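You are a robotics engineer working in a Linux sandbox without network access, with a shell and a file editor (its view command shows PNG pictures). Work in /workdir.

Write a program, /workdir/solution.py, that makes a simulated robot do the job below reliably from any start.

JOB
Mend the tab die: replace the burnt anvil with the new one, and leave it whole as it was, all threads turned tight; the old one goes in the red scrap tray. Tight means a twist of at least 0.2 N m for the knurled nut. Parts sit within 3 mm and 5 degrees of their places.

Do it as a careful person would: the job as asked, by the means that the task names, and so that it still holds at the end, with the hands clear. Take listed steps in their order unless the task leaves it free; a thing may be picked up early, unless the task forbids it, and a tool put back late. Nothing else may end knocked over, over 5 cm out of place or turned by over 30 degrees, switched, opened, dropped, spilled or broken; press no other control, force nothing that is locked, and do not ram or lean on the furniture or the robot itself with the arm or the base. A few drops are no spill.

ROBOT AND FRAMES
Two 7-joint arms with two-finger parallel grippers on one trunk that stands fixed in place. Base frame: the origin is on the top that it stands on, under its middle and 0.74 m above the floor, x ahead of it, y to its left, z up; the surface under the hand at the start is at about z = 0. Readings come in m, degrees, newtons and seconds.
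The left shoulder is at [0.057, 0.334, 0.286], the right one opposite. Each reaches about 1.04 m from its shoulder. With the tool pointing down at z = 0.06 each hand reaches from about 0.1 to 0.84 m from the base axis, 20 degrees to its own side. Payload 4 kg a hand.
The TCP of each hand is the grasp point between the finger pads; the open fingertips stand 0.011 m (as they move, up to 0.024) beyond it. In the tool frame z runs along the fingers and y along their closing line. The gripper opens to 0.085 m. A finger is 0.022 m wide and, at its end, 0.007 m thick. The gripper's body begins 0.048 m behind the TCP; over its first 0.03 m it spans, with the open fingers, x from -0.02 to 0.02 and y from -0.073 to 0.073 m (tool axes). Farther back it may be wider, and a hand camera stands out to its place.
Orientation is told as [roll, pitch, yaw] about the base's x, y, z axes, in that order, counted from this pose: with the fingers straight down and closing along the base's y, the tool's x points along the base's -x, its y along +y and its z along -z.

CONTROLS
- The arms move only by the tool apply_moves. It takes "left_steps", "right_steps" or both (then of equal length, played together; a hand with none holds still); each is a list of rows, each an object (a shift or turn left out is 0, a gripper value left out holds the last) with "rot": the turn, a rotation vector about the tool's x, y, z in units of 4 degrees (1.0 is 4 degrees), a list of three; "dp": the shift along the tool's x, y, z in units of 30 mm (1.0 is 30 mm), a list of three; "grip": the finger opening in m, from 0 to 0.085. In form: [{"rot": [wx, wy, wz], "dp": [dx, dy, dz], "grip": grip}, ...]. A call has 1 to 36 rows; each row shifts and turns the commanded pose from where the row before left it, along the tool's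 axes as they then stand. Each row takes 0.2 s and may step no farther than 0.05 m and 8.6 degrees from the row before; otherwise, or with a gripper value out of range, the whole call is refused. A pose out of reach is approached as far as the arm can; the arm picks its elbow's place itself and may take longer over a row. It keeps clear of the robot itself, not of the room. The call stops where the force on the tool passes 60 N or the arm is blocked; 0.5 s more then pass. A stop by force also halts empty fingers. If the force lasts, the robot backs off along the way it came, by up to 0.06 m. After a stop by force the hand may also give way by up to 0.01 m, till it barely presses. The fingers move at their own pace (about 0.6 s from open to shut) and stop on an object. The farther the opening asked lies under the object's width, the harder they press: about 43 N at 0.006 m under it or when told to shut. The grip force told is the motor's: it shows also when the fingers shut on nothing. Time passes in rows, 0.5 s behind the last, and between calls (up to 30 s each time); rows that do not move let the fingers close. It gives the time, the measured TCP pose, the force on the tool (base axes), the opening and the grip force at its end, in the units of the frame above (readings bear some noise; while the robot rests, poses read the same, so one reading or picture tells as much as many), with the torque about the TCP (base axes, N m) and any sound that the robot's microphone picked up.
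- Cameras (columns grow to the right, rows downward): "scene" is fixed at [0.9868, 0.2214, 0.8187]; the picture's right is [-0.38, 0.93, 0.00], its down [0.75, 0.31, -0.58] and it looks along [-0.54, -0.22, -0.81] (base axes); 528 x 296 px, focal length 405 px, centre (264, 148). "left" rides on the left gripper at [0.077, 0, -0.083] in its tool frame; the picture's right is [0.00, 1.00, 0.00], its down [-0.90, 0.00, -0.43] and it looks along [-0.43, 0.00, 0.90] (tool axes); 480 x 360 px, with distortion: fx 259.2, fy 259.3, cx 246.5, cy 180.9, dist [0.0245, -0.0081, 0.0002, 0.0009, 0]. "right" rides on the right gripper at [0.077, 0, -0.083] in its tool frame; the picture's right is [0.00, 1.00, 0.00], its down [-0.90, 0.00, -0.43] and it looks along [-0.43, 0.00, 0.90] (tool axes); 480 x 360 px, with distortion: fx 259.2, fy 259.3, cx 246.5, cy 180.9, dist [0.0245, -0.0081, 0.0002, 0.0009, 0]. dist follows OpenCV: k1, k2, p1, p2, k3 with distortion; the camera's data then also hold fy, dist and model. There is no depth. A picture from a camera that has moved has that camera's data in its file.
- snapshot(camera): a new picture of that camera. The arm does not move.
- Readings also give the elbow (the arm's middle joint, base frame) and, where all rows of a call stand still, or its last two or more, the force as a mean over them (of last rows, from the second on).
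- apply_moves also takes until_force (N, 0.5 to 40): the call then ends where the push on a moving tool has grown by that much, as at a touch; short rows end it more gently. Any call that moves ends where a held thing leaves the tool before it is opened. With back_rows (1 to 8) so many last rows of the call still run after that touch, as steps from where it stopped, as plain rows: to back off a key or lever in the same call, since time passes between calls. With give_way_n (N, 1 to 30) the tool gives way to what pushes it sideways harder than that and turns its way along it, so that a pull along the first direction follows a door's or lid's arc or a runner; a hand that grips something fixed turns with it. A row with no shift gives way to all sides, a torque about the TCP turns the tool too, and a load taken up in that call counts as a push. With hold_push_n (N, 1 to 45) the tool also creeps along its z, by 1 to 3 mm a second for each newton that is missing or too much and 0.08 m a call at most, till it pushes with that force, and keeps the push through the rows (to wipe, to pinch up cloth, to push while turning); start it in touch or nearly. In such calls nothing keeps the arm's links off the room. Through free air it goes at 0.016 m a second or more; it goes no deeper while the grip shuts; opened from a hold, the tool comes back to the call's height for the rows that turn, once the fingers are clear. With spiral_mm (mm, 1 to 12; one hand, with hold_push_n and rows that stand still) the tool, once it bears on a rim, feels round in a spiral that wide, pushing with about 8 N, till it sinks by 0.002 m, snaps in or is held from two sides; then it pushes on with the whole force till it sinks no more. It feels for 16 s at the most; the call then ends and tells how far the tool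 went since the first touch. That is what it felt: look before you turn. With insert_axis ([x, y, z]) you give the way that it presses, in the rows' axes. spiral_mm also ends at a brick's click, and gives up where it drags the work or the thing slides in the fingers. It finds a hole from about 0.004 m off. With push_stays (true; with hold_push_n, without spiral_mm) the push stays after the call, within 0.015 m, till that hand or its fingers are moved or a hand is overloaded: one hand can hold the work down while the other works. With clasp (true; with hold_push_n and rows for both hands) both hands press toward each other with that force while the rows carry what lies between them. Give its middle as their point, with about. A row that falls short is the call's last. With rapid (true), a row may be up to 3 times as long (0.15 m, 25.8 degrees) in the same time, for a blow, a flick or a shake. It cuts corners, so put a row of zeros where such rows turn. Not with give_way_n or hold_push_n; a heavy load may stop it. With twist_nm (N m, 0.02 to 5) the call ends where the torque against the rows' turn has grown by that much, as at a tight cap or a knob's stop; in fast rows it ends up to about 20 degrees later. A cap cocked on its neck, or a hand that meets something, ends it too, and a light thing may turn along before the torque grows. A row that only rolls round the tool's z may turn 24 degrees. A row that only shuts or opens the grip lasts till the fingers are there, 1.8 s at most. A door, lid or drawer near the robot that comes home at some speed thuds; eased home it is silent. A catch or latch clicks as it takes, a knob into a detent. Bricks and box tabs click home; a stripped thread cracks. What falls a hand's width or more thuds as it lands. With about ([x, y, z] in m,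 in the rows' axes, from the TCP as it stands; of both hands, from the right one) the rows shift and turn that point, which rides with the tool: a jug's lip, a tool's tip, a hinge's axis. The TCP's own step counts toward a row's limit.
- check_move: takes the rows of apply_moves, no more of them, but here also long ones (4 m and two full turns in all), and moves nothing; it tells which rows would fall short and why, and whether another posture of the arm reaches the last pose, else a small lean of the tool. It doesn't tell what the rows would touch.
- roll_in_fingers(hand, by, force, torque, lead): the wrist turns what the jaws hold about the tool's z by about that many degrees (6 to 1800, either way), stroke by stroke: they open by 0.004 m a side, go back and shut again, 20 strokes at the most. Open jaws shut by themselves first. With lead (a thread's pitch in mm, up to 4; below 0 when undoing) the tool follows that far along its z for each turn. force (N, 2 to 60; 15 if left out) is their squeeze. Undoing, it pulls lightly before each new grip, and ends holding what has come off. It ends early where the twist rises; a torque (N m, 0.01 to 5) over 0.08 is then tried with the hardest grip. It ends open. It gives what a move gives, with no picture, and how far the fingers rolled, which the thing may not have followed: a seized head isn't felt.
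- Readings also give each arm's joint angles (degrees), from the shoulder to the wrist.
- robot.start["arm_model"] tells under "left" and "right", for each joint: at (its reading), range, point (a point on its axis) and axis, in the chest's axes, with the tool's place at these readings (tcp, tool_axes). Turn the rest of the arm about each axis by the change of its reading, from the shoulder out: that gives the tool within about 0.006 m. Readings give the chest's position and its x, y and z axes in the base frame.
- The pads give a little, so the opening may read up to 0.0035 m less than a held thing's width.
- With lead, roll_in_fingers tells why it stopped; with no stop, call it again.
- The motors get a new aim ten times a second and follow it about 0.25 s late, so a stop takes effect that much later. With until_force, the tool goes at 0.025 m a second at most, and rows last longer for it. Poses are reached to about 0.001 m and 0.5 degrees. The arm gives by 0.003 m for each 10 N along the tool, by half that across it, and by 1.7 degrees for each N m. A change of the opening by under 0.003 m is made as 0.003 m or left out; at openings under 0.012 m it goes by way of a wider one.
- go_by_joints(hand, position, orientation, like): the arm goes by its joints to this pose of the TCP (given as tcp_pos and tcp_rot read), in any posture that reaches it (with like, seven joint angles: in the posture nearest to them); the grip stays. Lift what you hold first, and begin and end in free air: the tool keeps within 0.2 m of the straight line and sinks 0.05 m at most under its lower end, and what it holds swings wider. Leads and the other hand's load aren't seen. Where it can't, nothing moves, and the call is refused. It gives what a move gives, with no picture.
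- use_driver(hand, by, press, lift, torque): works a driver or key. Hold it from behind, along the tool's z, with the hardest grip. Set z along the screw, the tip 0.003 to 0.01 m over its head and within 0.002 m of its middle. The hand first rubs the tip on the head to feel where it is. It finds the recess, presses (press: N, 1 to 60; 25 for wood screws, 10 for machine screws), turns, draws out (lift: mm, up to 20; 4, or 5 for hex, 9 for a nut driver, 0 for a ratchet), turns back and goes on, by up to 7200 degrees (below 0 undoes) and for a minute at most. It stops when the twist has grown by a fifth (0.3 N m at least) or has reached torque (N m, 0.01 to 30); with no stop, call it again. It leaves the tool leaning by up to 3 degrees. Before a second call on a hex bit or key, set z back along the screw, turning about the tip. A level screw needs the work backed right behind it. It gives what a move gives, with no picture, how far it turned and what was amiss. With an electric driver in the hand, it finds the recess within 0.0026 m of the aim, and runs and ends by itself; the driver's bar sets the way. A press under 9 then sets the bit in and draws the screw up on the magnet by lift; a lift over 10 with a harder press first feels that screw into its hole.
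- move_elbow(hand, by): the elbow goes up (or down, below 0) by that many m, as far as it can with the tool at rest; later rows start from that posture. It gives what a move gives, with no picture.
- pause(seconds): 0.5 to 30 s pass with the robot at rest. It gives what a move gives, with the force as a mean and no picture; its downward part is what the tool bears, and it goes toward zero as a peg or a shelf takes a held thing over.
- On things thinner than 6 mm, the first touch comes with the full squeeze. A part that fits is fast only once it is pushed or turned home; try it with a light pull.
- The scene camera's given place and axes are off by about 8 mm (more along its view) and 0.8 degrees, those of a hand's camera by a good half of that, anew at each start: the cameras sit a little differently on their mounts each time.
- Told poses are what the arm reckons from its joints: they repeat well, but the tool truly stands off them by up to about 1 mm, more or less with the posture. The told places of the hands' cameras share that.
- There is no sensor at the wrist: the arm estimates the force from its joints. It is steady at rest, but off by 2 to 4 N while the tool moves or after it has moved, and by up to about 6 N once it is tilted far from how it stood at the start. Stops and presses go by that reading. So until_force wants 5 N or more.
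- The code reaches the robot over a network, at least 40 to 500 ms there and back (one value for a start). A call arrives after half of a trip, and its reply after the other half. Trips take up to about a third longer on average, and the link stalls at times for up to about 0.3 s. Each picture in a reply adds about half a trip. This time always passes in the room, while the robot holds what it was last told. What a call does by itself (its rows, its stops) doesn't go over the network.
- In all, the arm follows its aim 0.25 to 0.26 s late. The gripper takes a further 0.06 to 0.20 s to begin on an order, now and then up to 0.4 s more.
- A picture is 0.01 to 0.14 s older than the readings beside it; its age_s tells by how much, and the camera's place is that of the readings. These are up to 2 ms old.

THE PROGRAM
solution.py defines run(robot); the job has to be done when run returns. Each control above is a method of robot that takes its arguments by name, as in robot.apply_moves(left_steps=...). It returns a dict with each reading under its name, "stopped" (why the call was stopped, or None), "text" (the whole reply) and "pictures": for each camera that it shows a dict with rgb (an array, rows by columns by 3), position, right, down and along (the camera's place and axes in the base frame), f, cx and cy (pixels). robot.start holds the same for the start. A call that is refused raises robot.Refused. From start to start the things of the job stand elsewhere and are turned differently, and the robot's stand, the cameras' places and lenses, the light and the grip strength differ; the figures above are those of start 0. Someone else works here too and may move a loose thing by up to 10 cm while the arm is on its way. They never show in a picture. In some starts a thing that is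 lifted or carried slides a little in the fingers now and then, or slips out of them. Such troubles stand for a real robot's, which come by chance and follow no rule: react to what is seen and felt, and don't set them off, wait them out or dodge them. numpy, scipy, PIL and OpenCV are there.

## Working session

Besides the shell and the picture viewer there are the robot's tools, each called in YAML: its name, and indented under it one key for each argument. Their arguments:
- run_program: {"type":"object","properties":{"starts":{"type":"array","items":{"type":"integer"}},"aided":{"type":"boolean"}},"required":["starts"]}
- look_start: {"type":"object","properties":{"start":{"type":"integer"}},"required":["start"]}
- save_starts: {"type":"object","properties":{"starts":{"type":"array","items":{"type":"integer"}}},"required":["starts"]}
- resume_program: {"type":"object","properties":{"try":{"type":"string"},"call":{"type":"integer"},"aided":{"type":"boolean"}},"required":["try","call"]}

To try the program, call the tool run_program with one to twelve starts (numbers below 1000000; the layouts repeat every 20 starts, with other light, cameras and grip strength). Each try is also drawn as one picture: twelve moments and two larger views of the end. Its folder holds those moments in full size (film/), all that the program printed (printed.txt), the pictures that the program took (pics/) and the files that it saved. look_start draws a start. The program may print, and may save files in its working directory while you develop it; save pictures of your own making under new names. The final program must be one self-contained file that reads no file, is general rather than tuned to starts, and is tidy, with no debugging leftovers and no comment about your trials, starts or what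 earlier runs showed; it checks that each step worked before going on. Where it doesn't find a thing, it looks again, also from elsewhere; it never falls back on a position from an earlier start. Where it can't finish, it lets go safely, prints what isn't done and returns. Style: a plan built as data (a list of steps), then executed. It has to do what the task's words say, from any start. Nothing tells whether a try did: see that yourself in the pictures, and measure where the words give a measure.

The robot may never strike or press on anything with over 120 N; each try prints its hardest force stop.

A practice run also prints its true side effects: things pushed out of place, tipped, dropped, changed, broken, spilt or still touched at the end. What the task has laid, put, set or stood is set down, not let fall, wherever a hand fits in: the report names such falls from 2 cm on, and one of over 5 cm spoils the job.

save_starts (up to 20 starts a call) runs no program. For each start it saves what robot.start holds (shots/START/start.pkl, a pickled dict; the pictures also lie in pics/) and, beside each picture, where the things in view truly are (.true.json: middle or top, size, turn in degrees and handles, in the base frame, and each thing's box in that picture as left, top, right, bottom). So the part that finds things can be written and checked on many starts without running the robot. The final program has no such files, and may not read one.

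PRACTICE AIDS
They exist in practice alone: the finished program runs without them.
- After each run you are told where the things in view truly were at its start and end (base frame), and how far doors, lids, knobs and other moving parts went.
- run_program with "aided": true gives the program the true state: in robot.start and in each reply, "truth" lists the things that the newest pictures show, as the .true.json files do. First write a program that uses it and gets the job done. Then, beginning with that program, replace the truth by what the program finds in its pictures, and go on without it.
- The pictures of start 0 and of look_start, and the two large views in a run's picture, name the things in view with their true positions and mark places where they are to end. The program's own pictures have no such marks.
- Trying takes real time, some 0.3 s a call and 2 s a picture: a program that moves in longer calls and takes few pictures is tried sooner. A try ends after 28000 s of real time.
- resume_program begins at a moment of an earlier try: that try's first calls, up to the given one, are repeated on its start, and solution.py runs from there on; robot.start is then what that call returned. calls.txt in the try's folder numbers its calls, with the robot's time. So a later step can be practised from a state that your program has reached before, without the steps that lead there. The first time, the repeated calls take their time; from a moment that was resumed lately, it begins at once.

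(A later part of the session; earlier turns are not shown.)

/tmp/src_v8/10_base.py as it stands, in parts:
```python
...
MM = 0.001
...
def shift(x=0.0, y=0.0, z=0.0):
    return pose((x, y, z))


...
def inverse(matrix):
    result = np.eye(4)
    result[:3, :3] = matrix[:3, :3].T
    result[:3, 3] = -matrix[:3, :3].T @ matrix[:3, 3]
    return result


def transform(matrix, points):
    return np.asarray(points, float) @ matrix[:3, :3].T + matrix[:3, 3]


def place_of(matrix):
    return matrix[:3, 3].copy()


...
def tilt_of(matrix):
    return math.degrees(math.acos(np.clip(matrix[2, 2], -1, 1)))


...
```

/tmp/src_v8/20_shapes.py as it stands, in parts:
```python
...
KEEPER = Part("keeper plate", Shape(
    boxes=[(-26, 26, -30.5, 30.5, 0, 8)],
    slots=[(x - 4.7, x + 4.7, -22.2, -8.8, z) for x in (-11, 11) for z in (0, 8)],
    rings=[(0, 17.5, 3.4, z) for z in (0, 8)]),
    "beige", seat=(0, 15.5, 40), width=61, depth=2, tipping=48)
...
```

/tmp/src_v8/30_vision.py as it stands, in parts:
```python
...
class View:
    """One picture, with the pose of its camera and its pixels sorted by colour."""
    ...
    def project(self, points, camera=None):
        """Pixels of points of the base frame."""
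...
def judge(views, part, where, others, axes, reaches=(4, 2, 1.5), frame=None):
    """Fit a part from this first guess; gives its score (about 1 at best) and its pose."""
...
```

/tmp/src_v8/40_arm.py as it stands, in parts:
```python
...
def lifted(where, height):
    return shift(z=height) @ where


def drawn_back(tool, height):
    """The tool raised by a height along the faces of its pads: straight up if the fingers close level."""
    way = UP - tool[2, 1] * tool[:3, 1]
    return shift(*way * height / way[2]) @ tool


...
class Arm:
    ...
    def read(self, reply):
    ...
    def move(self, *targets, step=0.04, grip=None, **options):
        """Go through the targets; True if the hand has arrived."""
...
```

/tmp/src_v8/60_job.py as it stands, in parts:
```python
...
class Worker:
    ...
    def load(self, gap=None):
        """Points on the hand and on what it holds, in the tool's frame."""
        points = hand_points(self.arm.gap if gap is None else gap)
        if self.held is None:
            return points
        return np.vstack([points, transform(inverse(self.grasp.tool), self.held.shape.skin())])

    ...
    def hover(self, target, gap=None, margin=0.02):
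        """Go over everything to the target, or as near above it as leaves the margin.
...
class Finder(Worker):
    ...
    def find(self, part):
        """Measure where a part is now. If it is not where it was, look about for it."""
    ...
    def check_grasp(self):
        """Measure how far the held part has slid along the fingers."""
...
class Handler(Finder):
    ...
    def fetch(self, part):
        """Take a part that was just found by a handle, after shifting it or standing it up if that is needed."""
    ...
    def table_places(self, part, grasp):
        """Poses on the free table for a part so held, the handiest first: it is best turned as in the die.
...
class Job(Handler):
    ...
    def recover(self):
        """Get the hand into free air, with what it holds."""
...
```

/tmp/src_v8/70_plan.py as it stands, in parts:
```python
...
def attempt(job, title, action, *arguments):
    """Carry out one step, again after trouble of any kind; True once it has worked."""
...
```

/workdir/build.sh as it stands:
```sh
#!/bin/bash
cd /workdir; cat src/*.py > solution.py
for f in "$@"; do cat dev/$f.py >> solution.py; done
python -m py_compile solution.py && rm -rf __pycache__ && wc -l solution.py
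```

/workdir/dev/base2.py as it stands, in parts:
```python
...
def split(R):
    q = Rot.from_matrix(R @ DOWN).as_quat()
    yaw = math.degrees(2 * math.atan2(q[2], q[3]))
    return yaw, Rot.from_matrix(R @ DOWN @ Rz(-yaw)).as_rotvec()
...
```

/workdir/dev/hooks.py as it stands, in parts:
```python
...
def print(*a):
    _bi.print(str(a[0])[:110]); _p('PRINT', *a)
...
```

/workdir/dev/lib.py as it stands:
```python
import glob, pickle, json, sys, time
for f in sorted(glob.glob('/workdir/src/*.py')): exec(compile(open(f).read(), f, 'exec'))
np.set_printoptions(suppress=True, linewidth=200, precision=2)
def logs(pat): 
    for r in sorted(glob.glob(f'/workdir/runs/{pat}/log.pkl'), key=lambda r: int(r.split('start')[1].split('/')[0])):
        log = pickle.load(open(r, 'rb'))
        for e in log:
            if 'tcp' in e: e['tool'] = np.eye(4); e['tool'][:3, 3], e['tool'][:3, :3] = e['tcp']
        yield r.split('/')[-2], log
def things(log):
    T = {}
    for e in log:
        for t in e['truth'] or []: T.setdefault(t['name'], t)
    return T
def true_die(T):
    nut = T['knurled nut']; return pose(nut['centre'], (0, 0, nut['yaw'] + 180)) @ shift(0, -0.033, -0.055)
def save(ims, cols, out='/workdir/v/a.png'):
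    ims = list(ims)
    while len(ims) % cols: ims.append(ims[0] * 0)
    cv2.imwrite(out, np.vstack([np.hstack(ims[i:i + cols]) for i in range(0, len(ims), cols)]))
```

```bash
cd /workdir && ls runs/041_start3003 runs/041_start3003/pics | head -30; ls runs/041_start3003/pics | wc -l; head -c 1500 runs/041_start3003/calls.txt; cat dev/pics.py; cat dev/resume.py | head -60
```

```text
runs/041_start3003:
calls.txt
film
film.png
pics
printed.txt
solution.py

runs/041_start3003/pics:
000_left.json
000_left.png
000_right.json
000_right.png
000_scene.json
000_scene.png
008_left.json
008_left.png
011_left.json
011_left.png
013_left.json
013_left.png
016_left.json
016_left.png
018_left.json
018_left.png
021_left.json
021_left.png
023_left.json
023_left.png
026_left.json
156
1 2.4 s apply_moves
2 4.7 s go_by_joints
3 6.5 s apply_moves
4 15.1 s go_by_joints
5 17.9 s apply_moves
6 18.1 s snapshot
7 20.9 s apply_moves
8 21.1 s snapshot
9 25.1 s apply_moves
10 25.4 s snapshot
11 28.0 s apply_moves
12 28.2 s snapshot
13 30.8 s apply_moves
14 31.1 s snapshot
15 33.7 s apply_moves
16 34.0 s snapshot
17 36.7 s apply_moves
18 36.9 s snapshot
19 44.1 s apply_moves
20 44.4 s snapshot
21 47.7 s apply_moves
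22 48.0 s snapshot
23 53.1 s apply_moves
24 53.3 s snapshot
25 58.6 s apply_moves
26 58.9 s snapshot
27 62.1 s apply_moves
28 62.4 s snapshot
29 64.5 s apply_moves
30 64.7 s snapshot
31 66.2 s apply_moves
32 69.3 s apply_moves
33 70.5 s apply_moves
34 72.4 s apply_moves
35 76.2 s apply_moves
36 76.4 s snapshot
37 78.0 s apply_moves
38 82.1 s apply_moves
39 83.2 s apply_moves
40 85.4 s apply_moves
41 87.0 s apply_moves
42 87.2 s snapshot
43 89.3 s apply_moves
44 89.5 s snapshot
45 91.5 s apply_moves
46 91.8 s snapshot
47 93.3 s apply_moves
48 96.2 s apply_moves
49 97.9 s apply_moves
50 99.6 s apply_moves
51 104.6 s apply_moves
52 104.8 s snapshot
53 106.5 s apply_moves
54 110.5 s apply_moves
55 111.8 s apply_moves
56 113.9 s apply_moves
57 115.5 s apply_moves
58 115.7 s snapshot
59 117.9 s apply_moves
60 118.2 s snapshot
61 120.2 s apply_moves
62 120.4 s snapshot
63 121.9 s apply_moves
64 124.8 s apply_moves
65 128.9 s apply_moves
66 142.1 s roll_in_fingers
67 149.1 s apply_moves
68 162.1 s roll_in_fingers
69 169.1 s apply_moves
70 182.1 s roll_in_fingers
7exec(open('/workdir/dev/lib.py').read())
# pics.py cols scale run:i,i  -> whole pictures with believed things outlined
P = {p.name: p for p in (BASE, POSTS, BAR, SHOE, NUT, KEEPER, NEW, BURNT, SOUND, TRAY)}
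cols, sc = int(sys.argv[1]), float(sys.argv[2]); ims = []
for a in sys.argv[3:]:
    run, idx = a.split(':'); log = next(logs(run))[1]
    for i in map(int, idx.split(',')):
        e = log[i]; v = View(e['pic'], e['gap'], e['mount'], e['tint']); im = e['pic']['rgb'][..., ::-1].copy()
        th = [(P[n], w) for n, w in e['places'].items() if P[n] not in (BASE, POSTS)]
        if e['held']: th.append((P[e['held'][0]], v.tool @ inverse(e['held'][1])))
        for p, w in th:
            for o in v.outlines(p, w): cv2.polylines(im, [cv2.convexHull(np.clip(o, -3000, 3000).astype(np.int32))], True, (0, 255, 0), 1)
        im = cv2.resize(im[::-1, ::-1].copy(), None, fx=sc, fy=sc, interpolation=cv2.INTER_AREA)
        cv2.putText(im, f"{run[4:]} {i % len(log)}", (5, 15), 0, 0.5, (0, 255, 255), 1); ims.append(im)
save(ims, cols)

# ---- resume from a logged moment (not part of the final program) ----
def _resumed(robot):
    name, index, title = RESUME
    log = _pk.load(open(f'/workdir/runs/{name}/log.pkl', 'rb')); e = log[index]
    robot.start = dict(robot.start); robot.start.setdefault('arm_model', _pk.load(open('/workdir/shots/0/start.pkl', 'rb'))['arm_model'])
    P = {p.name: p for p in (BASE, POSTS, BAR, SHOE, NUT, KEEPER, NEW, BURNT, SOUND, TRAY)}
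    job = _J['job'] = Job(robot); job.arm = Arm(robot, 'left'); job.mount, job.table_tint = e['mount'], e['tint']
    job.die = e['places']['die base']; job.bench = Bench(place_of(job.die)); job.seats = dict(whole_die(job.die))
    job.assign_pockets(int(transform(inverse(job.die), place_of(e['places']['sound anvil']))[0] < 0)); job.bench.places.clear()
    job.views = [View(x['pic'], x['gap'], job.mount, job.table_tint) for x in log[1:index + 1] if x['gap'] and 'dist' in x['pic']]
    for v in job.views: job.bench.note(v)
    for n, w in e['places'].items(): job.bench.put(P[n], w)
    steps = PLAN[[s[0] for s in PLAN].index(title):][:STEPS]
    job.bench.doubtful.add(steps[0][2])
    for step in steps:
        if not attempt(job, *step): return print('FAILED', step[0])
    print('resumed part done')
_run = _resumed
```

```bash
cd /workdir && for r in 041_start3003 041_start3004; do awk '$1>=80 && $1<=135 {printf "%s:%s(%s) ", $1, substr($4,1,4), $2}' runs/$r/calls.txt; echo; ls runs/$r/pics | grep png | sed 's/_left.png//' | tr '\n' ' ' | cut -c60-260; echo; done; cat > dev/sheet.py <<'E'
import sys,cv2,numpy as np
# sheet.py cols scale RUN:call,call -> v/a.png
cols,sc=int(sys.argv[1]),float(sys.argv[2]); ims=[]
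for a in sys.argv[3:]:
    run,idx=a.split(':')
    for i in idx.split(','):
        im=cv2.imread(f'/workdir/runs/{run}/pics/{int(i):03d}_left.png')[::-1,::-1].copy()
        im=cv2.resize(im,None,fx=sc,fy=sc,interpolation=cv2.INTER_AREA if sc<1 else cv2.INTER_CUBIC)
        cv2.putText(im,f'{run[9:]} {i}',(5,15),0,0.5,(0,255,255),1); ims.append(im)
while len(ims)%cols: ims.append(0*ims[0])
cv2.imwrite('/workdir/v/a.png',np.vstack([np.hstack(ims[i:i+cols]) for i in range(0,len(ims),cols)]))
E
```

```text
80:roll(281.3) 81:appl(288.2) 82:roll(301.4) 83:appl(308.4) 84:roll(319.2) 85:appl(320.9) 86:appl(327.1) 87:snap(327.4) 88:appl(329.0) 89:appl(332.8) 90:appl(334.1) 91:appl(336.2) 92:appl(337.9) 93:snap(338.1) 94:appl(340.5) 95:snap(340.7) 96:appl(342.7) 97:snap(342.9) 98:appl(344.6) 99:appl(346.7) 100:appl(348.3) 101:appl(350.1) 102:appl(352.8) 103:appl(354.1) 104:appl(356.1) 105:appl(357.7) 106:snap(357.9) 107:appl(361.4) 108:snap(361.6) 109:appl(366.8) 110:snap(367.1) 111:chec(397.4) 112:appl(400.2) 113:snap(400.4) 114:appl(402.0) 115:appl(406.9) 116:appl(408.5) 117:appl(410.2) 118:appl(418.7) 119:snap(418.9) 120:appl(420.6) 121:appl(424.5) 122:appl(425.8) 123:appl(428.0) 124:appl(432.3) 125:snap(432.5) 126:appl(436.1) 127:snap(436.4) 128:appl(441.5) 129:snap(441.7) 130:appl(447.5) 131:snap(447.8) 132:appl(450.5) 133:snap(450.7) 134:appl(453.1) 135:snap(453.4) 
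 026 028 031 034 036 039 047 054 057 059 067 075 077 080 116 123 125 127 137 139 141 145 152 158 160 163 165 167 169 171 178 180 183 187 189 191 198 204 206 209 211 213 215 221 228 230 232 234 236 243 

80:roll(282.3) 81:appl(289.2) 82:roll(302.7) 83:appl(309.6) 84:roll(320.4) 85:appl(322.1) 86:appl(329.7) 87:snap(329.9) 88:appl(331.4) 89:appl(335.7) 90:appl(336.8) 91:appl(338.9) 92:appl(340.4) 93:snap(340.6) 94:appl(343.1) 95:snap(343.2) 96:appl(345.2) 97:snap(345.4) 98:appl(346.8) 99:appl(349.1) 100:appl(350.9) 101:appl(352.6) 102:appl(355.4) 103:appl(356.7) 104:appl(358.6) 105:appl(359.9) 106:snap(360.1) 107:appl(363.8) 108:snap(364.0) 109:appl(369.1) 110:snap(369.2) 111:chec(399.5) 112:appl(401.8) 113:snap(402.0) 114:appl(403.5) 115:appl(406.8) 116:appl(408.6) 117:appl(410.2) 118:appl(418.7) 119:snap(418.9) 120:appl(420.4) 121:appl(424.0) 122:appl(425.0) 123:appl(427.1) 124:appl(432.1) 125:snap(432.3) 126:appl(436.2) 127:snap(436.4) 128:appl(441.4) 129:snap(441.6) 130:appl(447.6) 131:snap(447.7) 132:appl(450.4) 133:snap(450.6) 134:appl(453.1) 135:snap(453.2) 
 026 028 031 034 036 039 047 055 057 059 068 075 078 080 116 123 125 127 137 139 141 145 151 158 160 162 165 167 169 171 177 180 183 187 189 193 200 207 209 215 221 224 226 228 230 232 238 245 247 249 
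```

```bash
cd /workdir && cat > dev/sheet.py <<'E'
import sys,cv2,glob,numpy as np
# sheet.py cols scale RUN:firstcall-lastcall -> v/a.png (the snapshots among these calls)
cols,sc=int(sys.argv[1]),float(sys.argv[2]); ims=[]
for a in sys.argv[3:]:
    run,idx=a.split(':')
    calls=[int(l.split()[0]) for l in open(f'/workdir/runs/{run}/calls.txt') if 'snapshot' in l]
    files=sorted(f for f in glob.glob(f'/workdir/runs/{run}/pics/*.png') if '/000_' not in f)
    assert len(calls)==len(files),(len(calls),len(files))
    for rng in idx.split(','):
        lo,hi=(list(map(int,rng.split('-')))*2)[:2]
        for c,f in zip(calls,files):
            if lo<=c<=hi:
                im=cv2.imread(f)[::-1,::-1].copy()
                im=cv2.resize(im,None,fx=sc,fy=sc,interpolation=cv2.INTER_AREA if sc<1 else cv2.INTER_CUBIC)
                cv2.putText(im,f'{run[9:]} {c}',(5,15),0,0.5,(0,255,255),1); ims.append(im)
while len(ims)%cols: ims.append(0*ims[0])
cv2.imwrite('/workdir/v/a.png',np.vstack([np.hstack(ims[i:i+cols]) for i in range(0,len(ims),cols)]))
E
python dev/sheet.py 4 0.8 041_start3003:97-130 041_start3004:97-130
```

```text
(no output)
```

View /workdir/v/a.png

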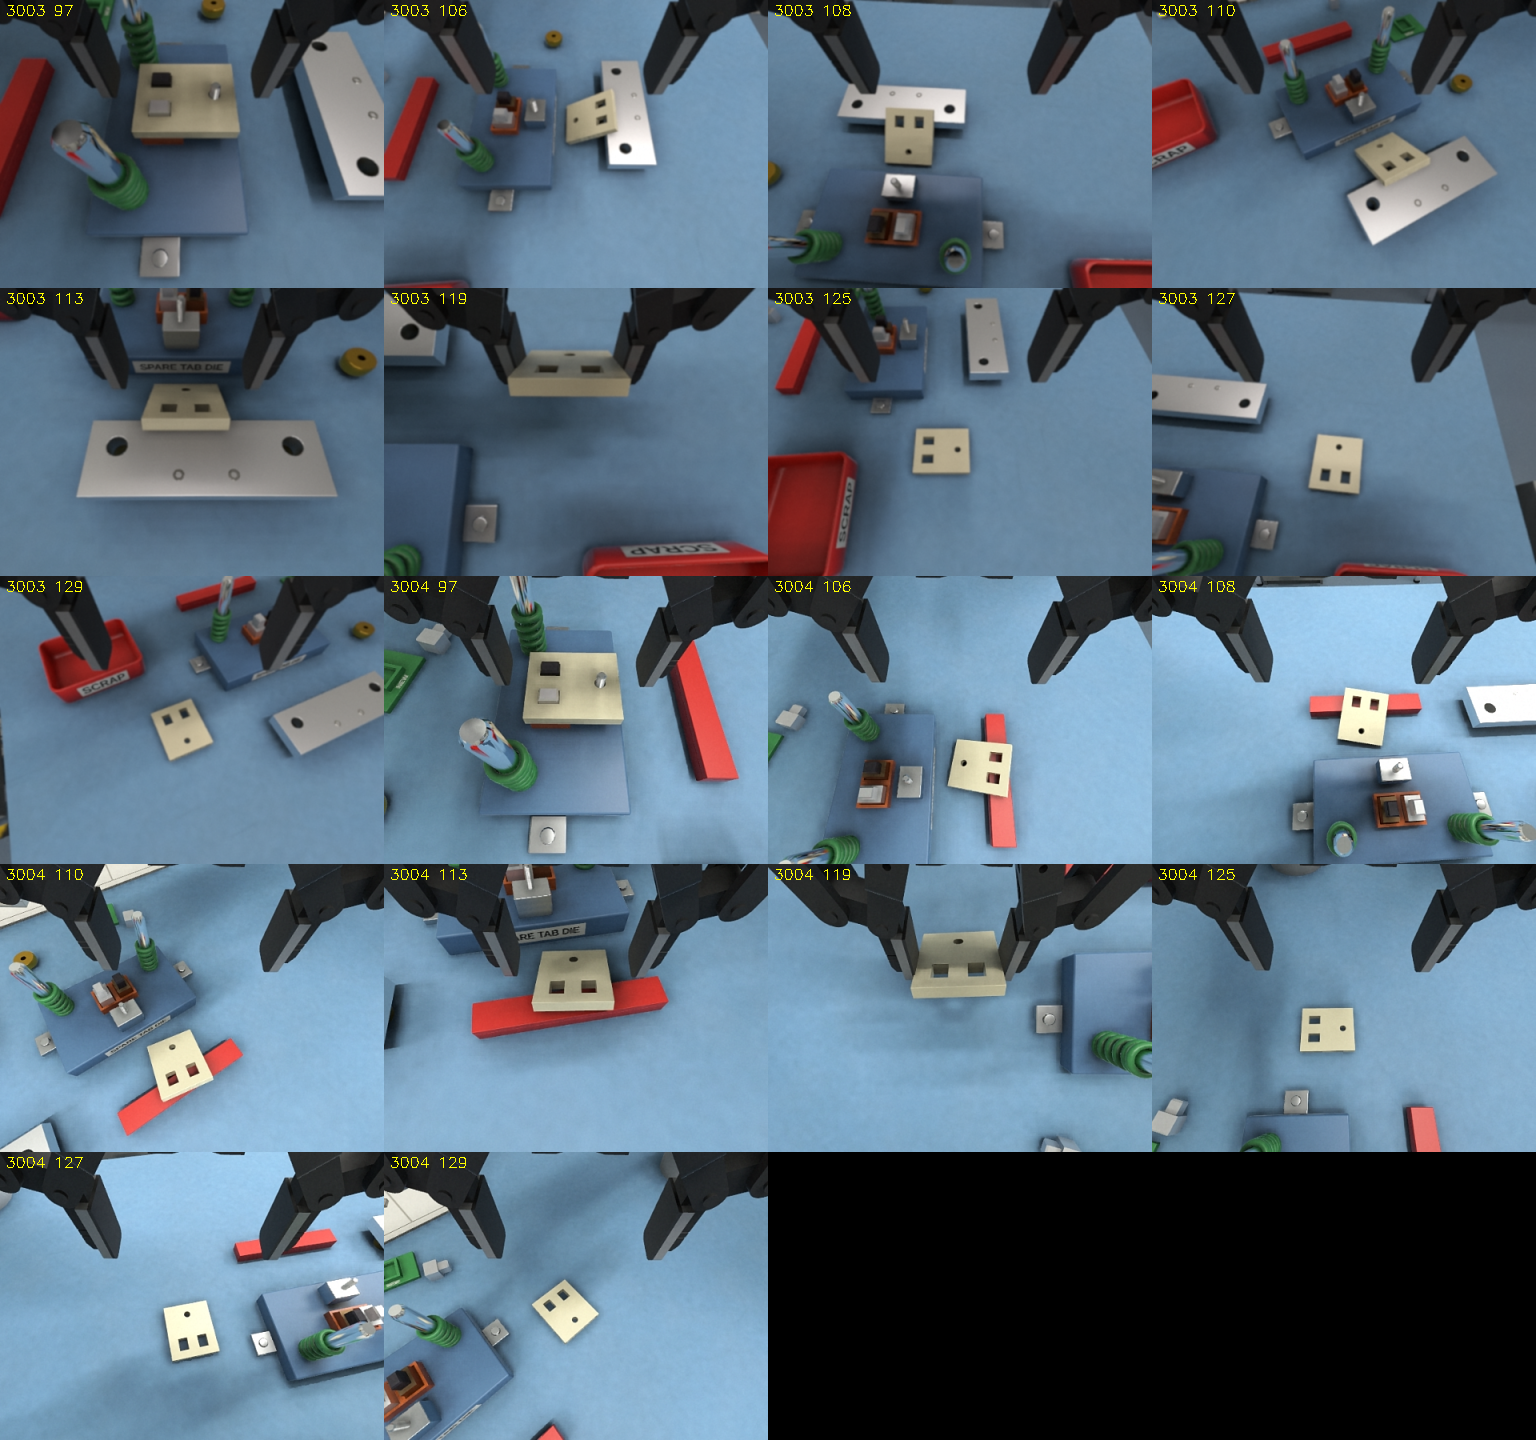

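```bash
cd /workdir && cat dev/lib.py; grep -l "keeper plate slipped" runs/*/out.txt runs/*/printed.txt 2>/dev/null | cut -d/ -f2 | sort -u | tr '\n' ' '; cat dev/track.py; cat dev/drops.py; cat dev/d1.py dev/d2.py
```

```text
import glob, pickle, json, sys, time
for f in sorted(glob.glob('/workdir/src/*.py')): exec(compile(open(f).read(), f, 'exec'))
np.set_printoptions(suppress=True, linewidth=200, precision=2)
def logs(pat): 
    for r in sorted(glob.glob(f'/workdir/runs/{pat}/log.pkl'), key=lambda r: int(r.split('start')[1].split('/')[0])):
        log = pickle.load(open(r, 'rb'))
        for e in log:
            if 'tcp' in e: e['tool'] = np.eye(4); e['tool'][:3, 3], e['tool'][:3, :3] = e['tcp']
        yield r.split('/')[-2], log
def things(log):
    T = {}
    for e in log:
        for t in e['truth'] or []: T.setdefault(t['name'], t)
    return T
def true_die(T):
    nut = T['knurled nut']; return pose(nut['centre'], (0, 0, nut['yaw'] + 180)) @ shift(0, -0.033, -0.055)
def save(ims, cols, out='/workdir/v/a.png'):
    ims = list(ims)
    while len(ims) % cols: ims.append(ims[0] * 0)
    cv2.imwrite(out, np.vstack([np.hstack(ims[i:i + cols]) for i in range(0, len(ims), cols)]))
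018_start1 018_start3 024_start15 030_start1029 032_start1060 032_start1077 035_start2000 035_start2011 041_start3003 041_start3004 041_start3007 exec(open('/workdir/dev/lib.py').read())
for run, log in logs(sys.argv[1]):
    last = None
    for i, e in enumerate(log):
        t = next((t for t in e['truth'] or [] if t['name'] == sys.argv[2]), None)
        if t is None: continue
        s = f"{np.array(t['centre'])*1000} yaw {t['yaw']} tilt {t['tilt']}"
        if s != last: print(i, e['tag'][:22], s, 'HELD' if e['held'] else '')
        last = s

# ---- practice drops (not part of the final program) ----
_hover = Job.hover
_DROPS = {}
def _drop_hover(self, target, *a, **k):
    if not _DROPS:
        rng = _DROPS['rng'] = np.random.default_rng(int(abs(self.robot.start['pictures']['scene']['position'][0]) * 1e6) + SEED)
        for i in rng.choice(len(DROP_STEPS), DROP_COUNT, replace=False): _DROPS[DROP_STEPS[i]] = rng.choice(DROP_MODES)
        _p('DROPS', {k: str(v) for k, v in _DROPS.items() if k != 'rng'})
    mode = _DROPS.pop(_J['tag'], None) if self.held else None
    if mode is None: return _hover(self, target, *a, **k)
    rng = _DROPS['rng']
    if mode == 'die':
        t = self.arm.tool.copy(); t[:3, 3] = transform(self.die, [rng.uniform(-0.09, 0.09), rng.uniform(-0.06, 0.07), 0.03])
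        _hover(self, t)
    else:
        goal = next(self.table_places(self.held, self.grasp)); base = lifted(goal @ self.grasp.tool, 0.2); _hover(self, base)
        relief = self.bench.relief()
        for _ in range(200):
            axis = base[:3, 0] * rng.choice([-1, 1]) if self.held in (BAR, SHOE) else transform(spin(z=rng.uniform(0, 360)), [1, 0, 0])
            yaw, _l = yaw_and_lean(base); t = hand_pose(place_of(base), yaw, axis * rng.uniform(55, 105 - _ / 5))
            low = lifted(t, 0.02 - self.bench.headroom(relief, transform(t, self.load(WIDE))))
            if self.arm.reaches(low) and self.arm.can_follow([t, low]): self.move(t, low); break
    _p('DROP', mode, self.held.name, place_of(self.arm.tool) * 1000, round(tilt_of(self.arm.tool @ DOWN)))
    self.arm.grip(min(WIDE, self.grasp.width + 0.024)); self.arm.stop = 'left the tool'; self.check_hold()
Job.hover = _drop_hover
SEED, DROP_COUNT, DROP_MODES = 1, 2, ['tumble', 'tumble', 'die']
DROP_STEPS = ['take off the stop bar', 'take off the upper shoe', 'undo the knurled nut', 'turn the knurled nut tight', 'put back the upper shoe', 'press the stop bar home']
SEED, DROP_COUNT, DROP_MODES = 2, 2, ['die']
DROP_STEPS = ['take off the stop bar', 'take off the upper shoe', 'undo the knurled nut', 'take off the keeper plate', 'put back the keeper plate', 'set the new anvil in its pocket', 'put the burnt anvil in the scrap tray', 'turn the knurled nut tight', 'put back the upper shoe', 'press the stop bar home']
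```

```bash
cd /workdir && cat > dev/t20.py <<'E'
exec(open('/workdir/dev/lib.py').read())
def face(v, w, z=8, res=4):
    xs, ys = np.meshgrid(np.arange(-29, 29, 1/res), np.arange(-33, 33, 1/res))
    px = v.project(transform(w, np.c_[xs.ravel(), ys.ravel(), z + 0*xs.ravel()] * MM)).reshape(*xs.shape, 2).astype(np.float32)
    return cv2.remap(np.asarray(v.lens['rgb'], np.float32), px, None, cv2.INTER_CUBIC)
ims=[]
for pat in sys.argv[1:]:
  for run, log in logs(pat):
    row=[]
    for i, e in enumerate(log):
        if 'keeper' not in e['tag'] or e['mount'] is None: continue
        v = View(e['pic'], e['gap'], e['mount'], e['tint'])
        w = e['places'].get('keeper plate')
        if w is None: w = v.tool @ inverse(e['held'][1])
        s, w = judge([v], KEEPER, w, [], 'xyZ')
        if s < 0.5: continue
        f = face(v, w).mean(2); h = cv2.GaussianBlur(f,(0,0),1.5) - np.median(f[100:170, 20:210])
        row.append(cv2.cvtColor(np.clip(128 + 14*h, 0, 255).astype(np.uint8), cv2.COLOR_GRAY2BGR))
    ims += (row + [0*row[0]]*7)[:7]
save(ims, 7)
E
python dev/t20.py 032_start1061 032_start1063 032_start1064 040_start2116
```

```text
(no output)
```

View /workdir/v/a.png

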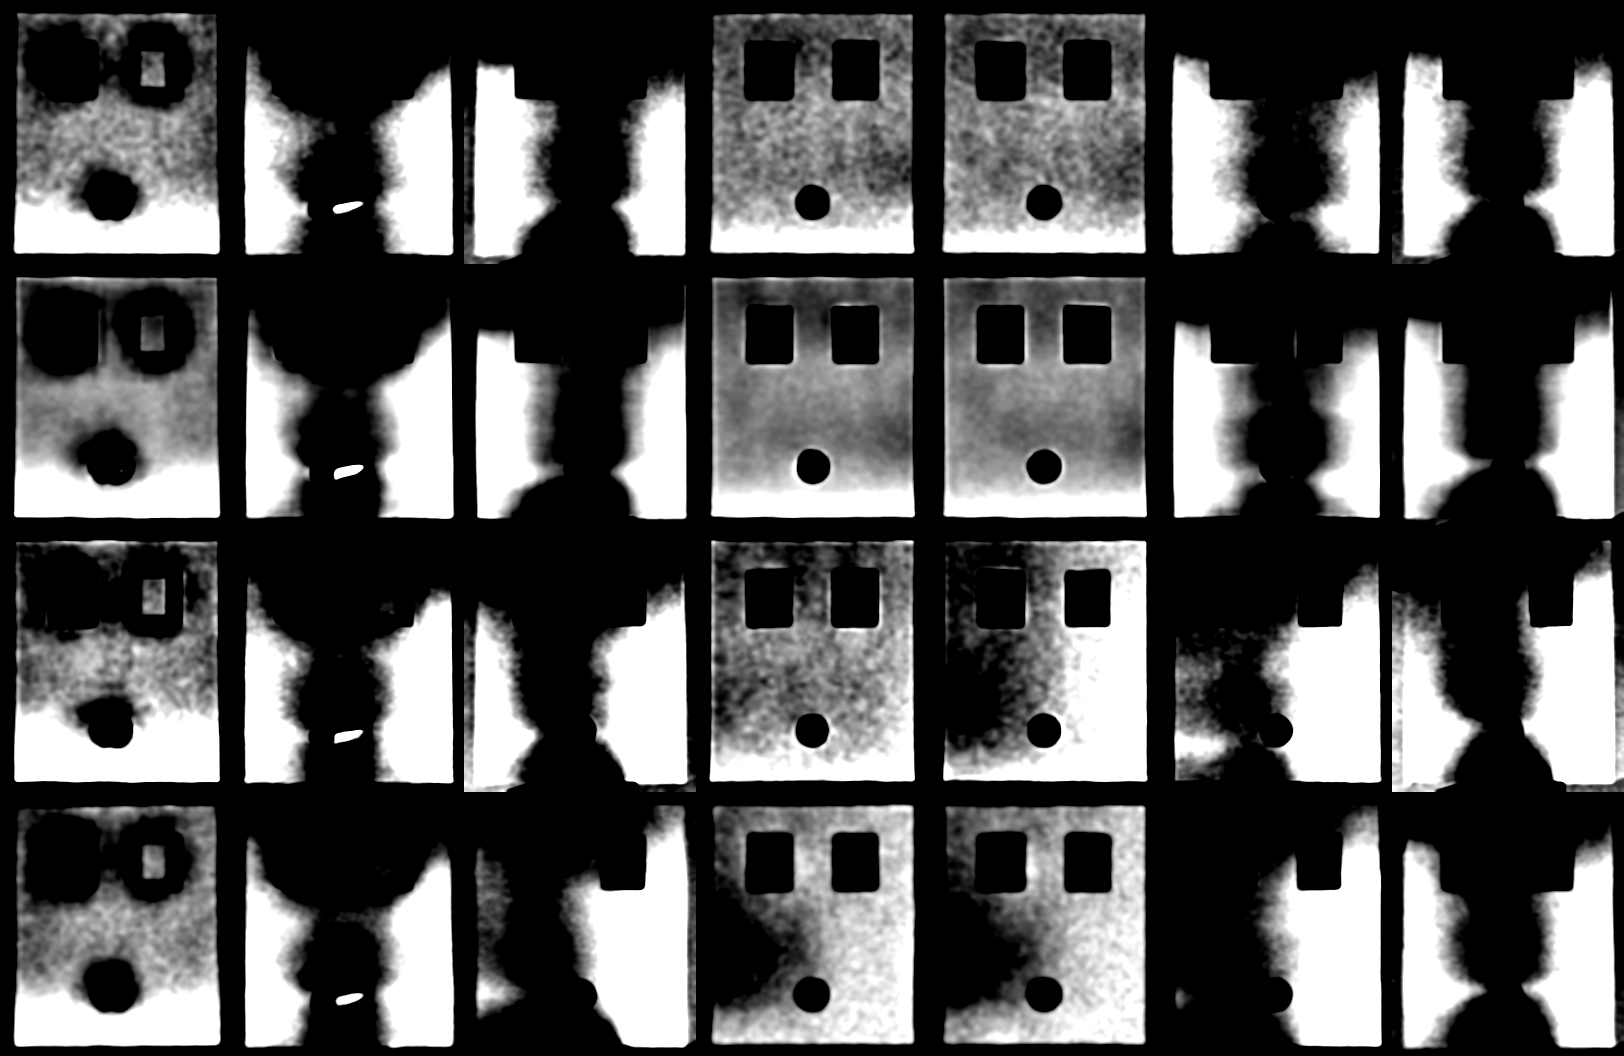

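```bash
cd /workdir && cat > dev/t21.py <<'E'
exec(open('/workdir/dev/lib.py').read())
import re
for pat in sys.argv[1:]:
  for run, log in logs(pat):
    L = open(f'/workdir/runs/{run}/out.txt').read().splitlines()
    die = next((e['places']['die base'] for e in log if e['places']), None)
    for i, l in enumerate(L):
        if l.startswith('PRINT') and 'slipped' in l:
            mv = [re.search(r'\[([-\d. ]+)\] \[([-\d. ]+)\] F.*gap ([\d.]+)(.*)', x) for x in L[:i] if ' F [' in x][-2:]
            P = [transform(inverse(die), np.array(m.group(1).split(), float) * MM) * 1000 for m in mv]
            row = re.search(r'row (\d+)', mv[-1].group(4))
            print(run[4:], l[6:].split(':')[0][:22], 'from', P[0].round(), 'to', P[1].round(), 'row', row and row.group(1), 'gap', mv[-1].group(3))
E
python dev/t21.py '03[012]_*'; grep -h -m1 "left the tool" runs/032_start1077/out.txt | cut -c1-300; for r in 030_start1022 030_start1033; do grep PRINT runs/$r/out.txt; done
```

```text
start1029 take off the stop bar from [ -0. -18. 115.] to [ -0. -17. 135.] row 5 gap 0.0
start1029 take off the keeper pl from [-0. 16. 81.] to [22. 37. 99.] row 5 gap 0.0104
start1029 put back the keeper pl from [-170. -160.   68.] to [-170. -160.   51.] row 9 gap 0.0272
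start1031 take off the upper sho from [ -1. -12. 114.] to [ 75. 165. 143.] row 19 gap 0.0
start1031 put the burnt anvil in from [-12.   1.  66.] to [-11.   0.  86.] row 5 gap 0.0
start1031 put the burnt anvil in from [-270. -104.   62.] to [ -36. -104.  121.] row 17 gap 0.0
start1031 put back the upper sho from [ 76. 169.  55.] to [ 77. 169. 132.] row 4 gap 0.0224
start1036 undo the knurled nut from [ -0.  34. 108.] to [-77.  86. 105.] row 17 gap 0.0
start1048 take off the upper sho from [  1. -12.  94.] to [  1. -11. 115.] row 5 gap 0.0296
start1048 set the new anvil in i from [ 21. -85.  62.] to [-18. -25.  94.] row 13 gap 0.0
start1060 take off the keeper pl from [-0. 16. 60.] to [-1. 16. 81.] row 5 gap 0.0473
start1060 take off the keeper pl from [-1. 16. 80.] to [107.  68.  98.] row 11 gap 0.0
start1060 turn the knurled nut t from [-149.   45.   27.] to [-150.   45.   48.] row 5 gap 0.0
start1077 put back the keeper pl from [150. -14.  41.] to [150. -15. 101.] row 4 gap 0.0232
  #163 apply  [650.6  10.6 101.3] [  -0.3    0.  -179.7] F [0.2 2.1 1.6] gap 0.0232 J 61 -1 76 -28 stopped in row 4 (left hand): the held thing left the tool; the commanded pose is now the 
PRINT turn the knurled nut tight: the knurled nut is no longer where it was
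PRINT The die is mended.
PRINT turn the knurled nut tight: the knurled nut is no longer where it was
PRINT The die is mended.
```

```bash
cd /workdir && cat > dev/kd.py <<'E'

# ---- keeper drop statistics (not part of the final program) ----
def _truth(name):
    return next((t for t in _J.get('truth') or [] if t['name'] == name), None)
def _drops(job):
    rng = np.random.default_rng(int(abs(job.robot.start['pictures']['scene']['position'][0]) * 1e6))
    data = []
    for n in range(12):
        def grab(job):
            if job.held is None: job.find(KEEPER); job.fetch(KEEPER)
            start = lifted(job.seats[KEEPER] @ job.grasp.tool, 0.02)
            job.hover(start); job.move(start, step=0.01); job.check_grasp()
        if not attempt(job, 'grab', grab): break
        before = _truth('keeper plate'); straight = n % 2
        goal = next(job.table_places(KEEPER, job.planned_grasp))
        way = transform(inverse(job.die), place_of(goal)) * 1000
        if straight: goal = job.seats[KEEPER] @ shift(0, 0.12, -0.04)
        play = job.arm.play; k = int(rng.integers(3, 8))
        def drop_play(rows, **o):
            rows = [dict(r) for r in rows[:k + 3]]; rows[min(k, len(rows) - 1)]['grip'] = job.grasp.width + 0.014
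            play(rows, **o); job.arm.stop = 'left the tool'
        job.arm.play = drop_play
        try: job.hover(drawn_back(goal @ job.grasp.tool, 0.025))
        except Trouble: pass
        del job.arm.play
        last = job.bench.places[KEEPER]; at = job.arm.tool
        def seek(job): job.recover(); job.find(KEEPER)
        ok = attempt(job, 'seek', seek); after = _truth('keeper plate')
        data.append(dict(straight=straight, k=k, way=way, die=job.die, last=last, at=at, found=job.bench.places[KEEPER] if ok else None, before=before, after=after))
        _pk.dump(data, open('drops.pkl', 'wb'))
        if not ok: break
    _bi.print('drops', len(data))
PLAN = PLAN[:6] + [('drops', _drops)]
E
./build.sh hooks kd
```

```text
1846 solution.py
```

run_program:
  starts: [2203,2204,2202,2207]
  aided: true

```text
start 2203: the program ran to its end; ended at 2024 s after 608 calls; force stops 0; side effects: none; picture: runs/042_start2203/film.png
truly, at the start (base frame, m): anvil middle [0.561, 0.075, 0.038], turned -180.0 degrees; new anvil middle [0.474, -0.117, 0.014], turned 171.0 degrees; keeper plate middle [0.55, 0.091, 0.044], turned -180.0 degrees; upper die shoe middle [0.55, 0.063, 0.073], turned -180.0 degrees; knurled nut middle [0.55, 0.108, 0.055], turned -180.0 degrees; stop bar middle [0.55, 0.057, 0.096], turned 180.0 degrees; burnt anvil middle [0.539, 0.075, 0.038], turned -180.0 degrees; red scrap tray top [0.765, 0.02, 0.004], turned -177.0 degrees; die leaflet middle [0.524, -0.276, 0.133], turned 174.0 degrees; anvil holder middle [0.4, -0.015, 0.005], turned 180.0 degrees
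truly, at the end (base frame, m): anvil middle [0.561, 0.075, 0.038], turned -180.0 degrees; new anvil middle [0.474, -0.117, 0.014], turned 171.0 degrees; keeper plate middle [0.526, 0.172, 0.023], turned -154.0 degrees; upper die shoe middle [0.536, 0.21, 0.013], turned -179.0 degrees; knurled nut middle [0.4, 0.12, 0.007], turned -179.0 degrees; stop bar middle [0.55, -0.045, 0.007], turned 180.0 degrees; burnt anvil middle [0.539, 0.075, 0.038], turned 180.0 degrees; red scrap tray top [0.765, 0.02, 0.004], turned -177.0 degrees; anvil holder middle [0.4, -0.015, 0.005], turned 180.0 degrees; scrap tray middle [0.765, 0.02, 0.015], turned -177.0 degrees; die leaflet middle [0.524, -0.276, 0.133], turned 174.0 degrees
seek: the keeper plate is nowhere to be seen
grab: the keeper plate is no longer where it was
drops 12
The die is mended.

start 2204: the program ran to its end; ended at 1690 s after 570 calls; force stops 0; side effects: none; picture: runs/042_start2204/film.png
truly, at the start (base frame, m): anvil middle [0.511, 0.025, 0.038], turned -180.0 degrees; new anvil middle [0.42, -0.092, 0.007], turned 163.0 degrees; keeper plate middle [0.5, 0.041, 0.044], turned -180.0 degrees; upper die shoe middle [0.5, 0.013, 0.073], turned -180.0 degrees; knurled nut middle [0.5, 0.058, 0.055], turned -180.0 degrees; stop bar middle [0.5, 0.007, 0.096], turned 180.0 degrees; burnt anvil middle [0.489, 0.025, 0.038], turned -180.0 degrees; red scrap tray top [0.715, -0.03, 0.004], turned -177.0 degrees; die leaflet middle [0.51, -0.277, 0.133], turned 179.0 degrees; anvil holder middle [0.467, -0.128, 0.005], turned 168.0 degrees
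truly, at the end (base frame, m): anvil middle [0.511, 0.025, 0.038], turned 180.0 degrees; new anvil middle [0.42, -0.092, 0.007], turned 163.0 degrees; keeper plate middle [0.503, 0.102, 0.023], turned 170.0 degrees; upper die shoe middle [0.665, 0.145, 0.013], turned -180.0 degrees; knurled nut middle [0.575, -0.093, 0.007], turned -180.0 degrees; stop bar middle [0.485, 0.145, 0.007], turned 180.0 degrees; burnt anvil middle [0.489, 0.025, 0.038], turned -180.0 degrees; red scrap tray top [0.715, -0.03, 0.004], turned -177.0 degrees; scrap tray middle [0.715, -0.03, 0.015], turned -177.0 degrees; anvil holder middle [0.467, -0.128, 0.005], turned 168.0 degrees; die leaflet middle [0.51, -0.277, 0.133], turned 179.0 degrees
undo the knurled nut: the knurled nut slipped out of the fingers
grab: the keeper plate slipped out of the fingers
drops 12
The die is mended.

start 2202: the program ran to its end; ended at 1692 s after 545 calls; force stops 0; side effects: none; picture: runs/042_start2202/film.png
truly, at the start (base frame, m): anvil middle [0.45, 0.343, 0.038], turned -135.0 degrees; new anvil middle [0.48, 0.451, 0.014], turned -115.0 degrees; keeper plate middle [0.431, 0.347, 0.044], turned -135.0 degrees; upper die shoe middle [0.45, 0.327, 0.073], turned -135.0 degrees; knurled nut middle [0.419, 0.359, 0.055], turned -135.0 degrees; stop bar middle [0.455, 0.323, 0.096], turned -135.0 degrees; burnt anvil middle [0.434, 0.328, 0.038], turned -135.0 degrees; red scrap tray top [0.633, 0.449, 0.004], turned -132.0 degrees; anvil holder middle [0.4, 0.166, 0.005], turned -135.0 degrees; die leaflet middle [0.691, 0.107, 0.133], turned -150.0 degrees; scrap tray middle [0.633, 0.449, 0.015], turned -132.0 degrees
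truly, at the end (base frame, m): anvil middle [0.449, 0.343, 0.038], turned -135.0 degrees; new anvil middle [0.48, 0.451, 0.014], turned -115.0 degrees; keeper plate middle [0.379, 0.406, 0.019], turned -136.0 degrees; upper die shoe middle [0.382, 0.471, 0.013], turned -136.0 degrees; knurled nut middle [0.622, 0.306, 0.007], turned -115.0 degrees; stop bar middle [0.518, 0.246, 0.007], turned -135.0 degrees; burnt anvil middle [0.434, 0.328, 0.038], turned -135.0 degrees; red scrap tray top [0.633, 0.449, 0.004], turned -132.0 degrees; anvil holder middle [0.4, 0.166, 0.005], turned -135.0 degrees; scrap tray middle [0.633, 0.449, 0.015], turned -132.0 degrees
drops 12
The die is mended.

start 2207: the program ran to its end; ended at 1839 s after 595 calls; force stops 0; side effects: none; picture: runs/042_start2207/film.png
truly, at the start (base frame, m): new anvil middle [0.537, 0.209, 0.014], turned -6.0 degrees; keeper plate middle [0.6, 0.091, 0.044], turned -180.0 degrees; upper die shoe middle [0.6, 0.063, 0.073], turned -180.0 degrees; knurled nut middle [0.6, 0.108, 0.055], turned -180.0 degrees; stop bar middle [0.6, 0.057, 0.096], turned 180.0 degrees; red scrap tray top [0.815, 0.02, 0.004], turned -177.0 degrees; anvil holder middle [0.45, -0.015, 0.005], turned 180.0 degrees; die leaflet middle [0.641, -0.211, 0.133], turned -179.0 degrees
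truly, at the end (base frame, m): anvil middle [0.611, 0.075, 0.038], turned -179.0 degrees; new anvil middle [0.537, 0.209, 0.014], turned -6.0 degrees; keeper plate middle [0.6, 0.095, 0.06], turned -178.0 degrees; upper die shoe middle [0.66, 0.209, 0.013], turned 180.0 degrees; knurled nut middle [0.466, 0.149, 0.007], turned -180.0 degrees; stop bar middle [0.603, -0.056, 0.007], turned 172.0 degrees; burnt anvil middle [0.589, 0.075, 0.038], turned -179.0 degrees; red scrap tray top [0.815, 0.02, 0.004], turned -177.0 degrees; anvil holder middle [0.45, -0.015, 0.005], turned 180.0 degrees; scrap tray middle [0.815, 0.02, 0.015], turned -177.0 degrees; die leaflet middle [0.641, -0.211, 0.133], turned -179.0 degrees
grab: the keeper plate slipped out of the fingers
grab: the keeper plate slipped out of the fingers
drops 12
The die is mended.
```

```bash
cd /workdir && cat > dev/t22.py <<'E'
exec(open('/workdir/dev/lib.py').read())
for pat in sys.argv[1:]:
  for f in sorted(glob.glob(f'/workdir/runs/{pat}/drops.pkl')):
    for n, d in enumerate(pickle.load(open(f, 'rb'))):
        b, a, D = d['before'], d['after'], inverse(d['die'])
        if d['found'] is None or a is None or b is None: print(f.split('/')[-2][9:], n, 'none', a, b); continue
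        flip = (a['tilt'] > 90) != (b['tilt'] > 90)
        w = D @ d['found']; c = transform(w, KEEPER.shape.middle) * 1000
        psi = math.degrees(math.atan2(-w[0, 1], w[1, 1]))
        print(f.split('/')[-2][9:], n, 'S' if d['straight'] else f"way{d['way'][:2].round().astype(int)}", 'k', d['k'], 'at', (place_of(D @ d['at']) * 1000)[:2].round().astype(int), 'land', c.round().astype(int), 'psi', round(psi), 'tilt', round(tilt_of(w)), 'yz', round(w[2, 1], 2), 'xz', round(w[2, 0], 2), 'FLIP' if flip else '', b['tilt'], a['tilt'])
E
python dev/t22.py '042_*'
```

```text
2202 0 way[191  85] k 7 at [95 85] land [54 98 22] psi 26 tilt 29 yz 0.45 xz 0.19  0 29
2202 1 S k 3 at [ 0 88] land [22 79 17] psi -20 tilt 19 yz -0.31 xz 0.1  0 20
2202 2 way[202  74] k 3 at [53 69] land [ 7  3 57] psi -2 tilt 8 yz 0.14 xz -0.01  0 8
2202 3 S k 5 at [  0 136] land [ -1 104  22] psi 179 tilt 40 yz -0.64 xz 0.0 FLIP 0 141
2202 4 way[191  85] k 5 at [72 86] land [10 90 19] psi -133 tilt 23 yz -0.28 xz -0.27 FLIP 180 23
2202 5 S k 4 at [  0 111] land [-3 96 19] psi 179 tilt 32 yz -0.52 xz 0.01 FLIP 0 149
2202 6 way[191  85] k 4 at [71 88] land [27 96 21] psi -151 tilt 26 yz -0.39 xz -0.2 FLIP 180 27
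2202 7 S k 7 at [  0 136] land [ -1 120  30] psi 2 tilt 1 yz -0.01 xz -0.01  1 0
2202 8 way[202  74] k 7 at [71 86] land [64 65 19] psi 0 tilt 30 yz -0.5 xz -0.0  1 30
2202 9 S k 6 at [  0 135] land [ 3 99 20] psi -2 tilt 34 yz 0.56 xz -0.0  0 34
2202 10 way[191  85] k 3 at [53 69] land [26 -3 45] psi -11 tilt 50 yz 0.0 xz -0.76  0 50
2202 11 S k 6 at [ -1 135] land [ 5 94 19] psi -1 tilt 30 yz 0.5 xz -0.0  0 30
2203 0 way[150  74] k 3 at [38 60] land [-38  21  41] psi 52 tilt 29 yz -0.49 xz -0.0  0 29
2203 1 S k 7 at [  0 135] land [ 1 68 24] psi 2 tilt 43 yz -0.68 xz -0.0  0 43
2203 2 way[165  89] k 4 at [16 33] land [27 26 43] psi 14 tilt 42 yz -0.0 xz -0.67  0 42
2203 3 S k 6 at [  0 135] land [ 3 93 20] psi 0 tilt 32 yz 0.53 xz -0.01  0 32
2203 4 way[165  89] k 6 at [23 42] land [54 65 20] psi 0 tilt 30 yz -0.5 xz -0.0 FLIP 0 149
2203 5 none None {'name': 'keeper plate', 'centre': [0.551, 0.09, 0.064], 'size': [0.052, 0.061, 0.008], 'yaw': 0.0, 'tilt': 180, 'foot_top_z': [0.059, 0.068]}
2203 6 way[150  74] k 7 at [75 74] land [52 64 20] psi 0 tilt 31 yz -0.51 xz -0.01  180 149
2203 7 S k 3 at [ 0 36] land [ 3 -2 57] psi 27 tilt 7 yz 0.11 xz 0.05  180 173
2203 8 way[165  89] k 5 at [20 37] land [ 85 105  17] psi -172 tilt 31 yz 0.01 xz 0.51  180 149
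2203 9 S k 6 at [  0 135] land [ 0 62 26] psi 180 tilt 48 yz 0.75 xz 0.0 FLIP 180 49
2203 10 way[150  74] k 6 at [50 75] land [50 74 18] psi 13 tilt 22 yz -0.36 xz -0.08  0 22
2203 11 S k 4 at [  0 112] land [-23  97  23] psi -148 tilt 29 yz -0.43 xz -0.22 FLIP 0 151
2204 0 way[-165  -15] k 3 at [-65  53] land [-47  41  30] psi 6 tilt 14 yz -0.25 xz -0.02  0 15
2204 1 S k 6 at [  1 110] land [ 4 96 14] psi -176 tilt 18 yz -0.31 xz -0.02 FLIP 0 161
2204 2 way[-165  -15] k 3 at [-65  54] land [-97  18  17] psi 0 tilt 29 yz -0.0 xz 0.48 FLIP 180 29
2204 3 S k 5 at [-1 85] land [-36  71  19] psi -19 tilt 23 yz -0.37 xz 0.12  1 23
2204 4 way[-165  -15] k 7 at [-102   49] land [-85  61  20] psi 0 tilt 22 yz -0.23 xz 0.3  0 22
2204 5 S k 5 at [  0 135] land [ 1 85 13] psi -5 tilt 14 yz 0.24 xz -0.02  0 14
2204 6 way[-165  -15] k 4 at [-51 102] land [-72  37  26] psi -1 tilt 0 yz -0.0 xz -0.01 FLIP 0 180
2204 7 S k 5 at [ 0 85] land [ 0 99 16] psi 172 tilt 19 yz -0.33 xz 0.05 FLIP 180 19
2204 8 way[-165  -15] k 6 at [-50 102] land [-50 101  16] psi 0 tilt 22 yz 0.38 xz -0.0  0 22
2204 9 S k 6 at [  0 110] land [-9 55 29] psi 0 tilt 60 yz -0.86 xz -0.0  0 60
2204 10 way[-165  -15] k 7 at [-103   50] land [-85  63  19] psi -2 tilt 22 yz -0.23 xz 0.3  0 22
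2204 11 S k 7 at [  0 136] land [ 3 77 23] psi -11 tilt 8 yz -0.14 xz 0.02  0 8
2207 0 way[-210   15] k 3 at [-65  53] land [ 0 15 44] psi 0 tilt 0 yz 0.0 xz 0.0  0 0
2207 1 S k 5 at [  0 135] land [ 2 85 18] psi -3 tilt 28 yz 0.46 xz -0.01  0 28
2207 2 way[-210    0] k 5 at [-37  25] land [-57  64  21] psi 31 tilt 26 yz -0.38 xz -0.21 FLIP 1 154
2207 3 S k 3 at [-1 88] land [-2 -4 56] psi -10 tilt 0 yz -0.0 xz -0.01  180 180
2207 4 way[-210   15] k 3 at [-65  53] land [ 1  8 58] psi 5 tilt 8 yz 0.13 xz 0.0  180 172
2207 5 S k 3 at [ 0 87] land [-6  7 58] psi 1 tilt 8 yz 0.13 xz -0.0  180 172
2207 6 way[-210   15] k 4 at [-65  53] land [ -3 -82   4] psi 4 tilt 0 yz 0.0 xz 0.0  180 180
2207 7 S k 5 at [  0 135] land [ 1 90 19] psi 0 tilt 31 yz 0.51 xz -0.0  180 150
2207 8 way[-210    0] k 3 at [-22  21] land [ 0 16 44] psi 1 tilt 0 yz 0.0 xz 0.0  180 180
2207 9 S k 5 at [ -1 135] land [-2 98 22] psi 179 tilt 38 yz -0.62 xz 0.0 FLIP 180 38
2207 10 way[-210    0] k 3 at [-65  54] land [-136   48   14] psi 58 tilt 24 yz 0.0 xz 0.4  0 23
2207 11 S k 3 at [-1 87] land [ 0 21 60] psi 2 tilt 7 yz 0.13 xz 0.0  0 8
```

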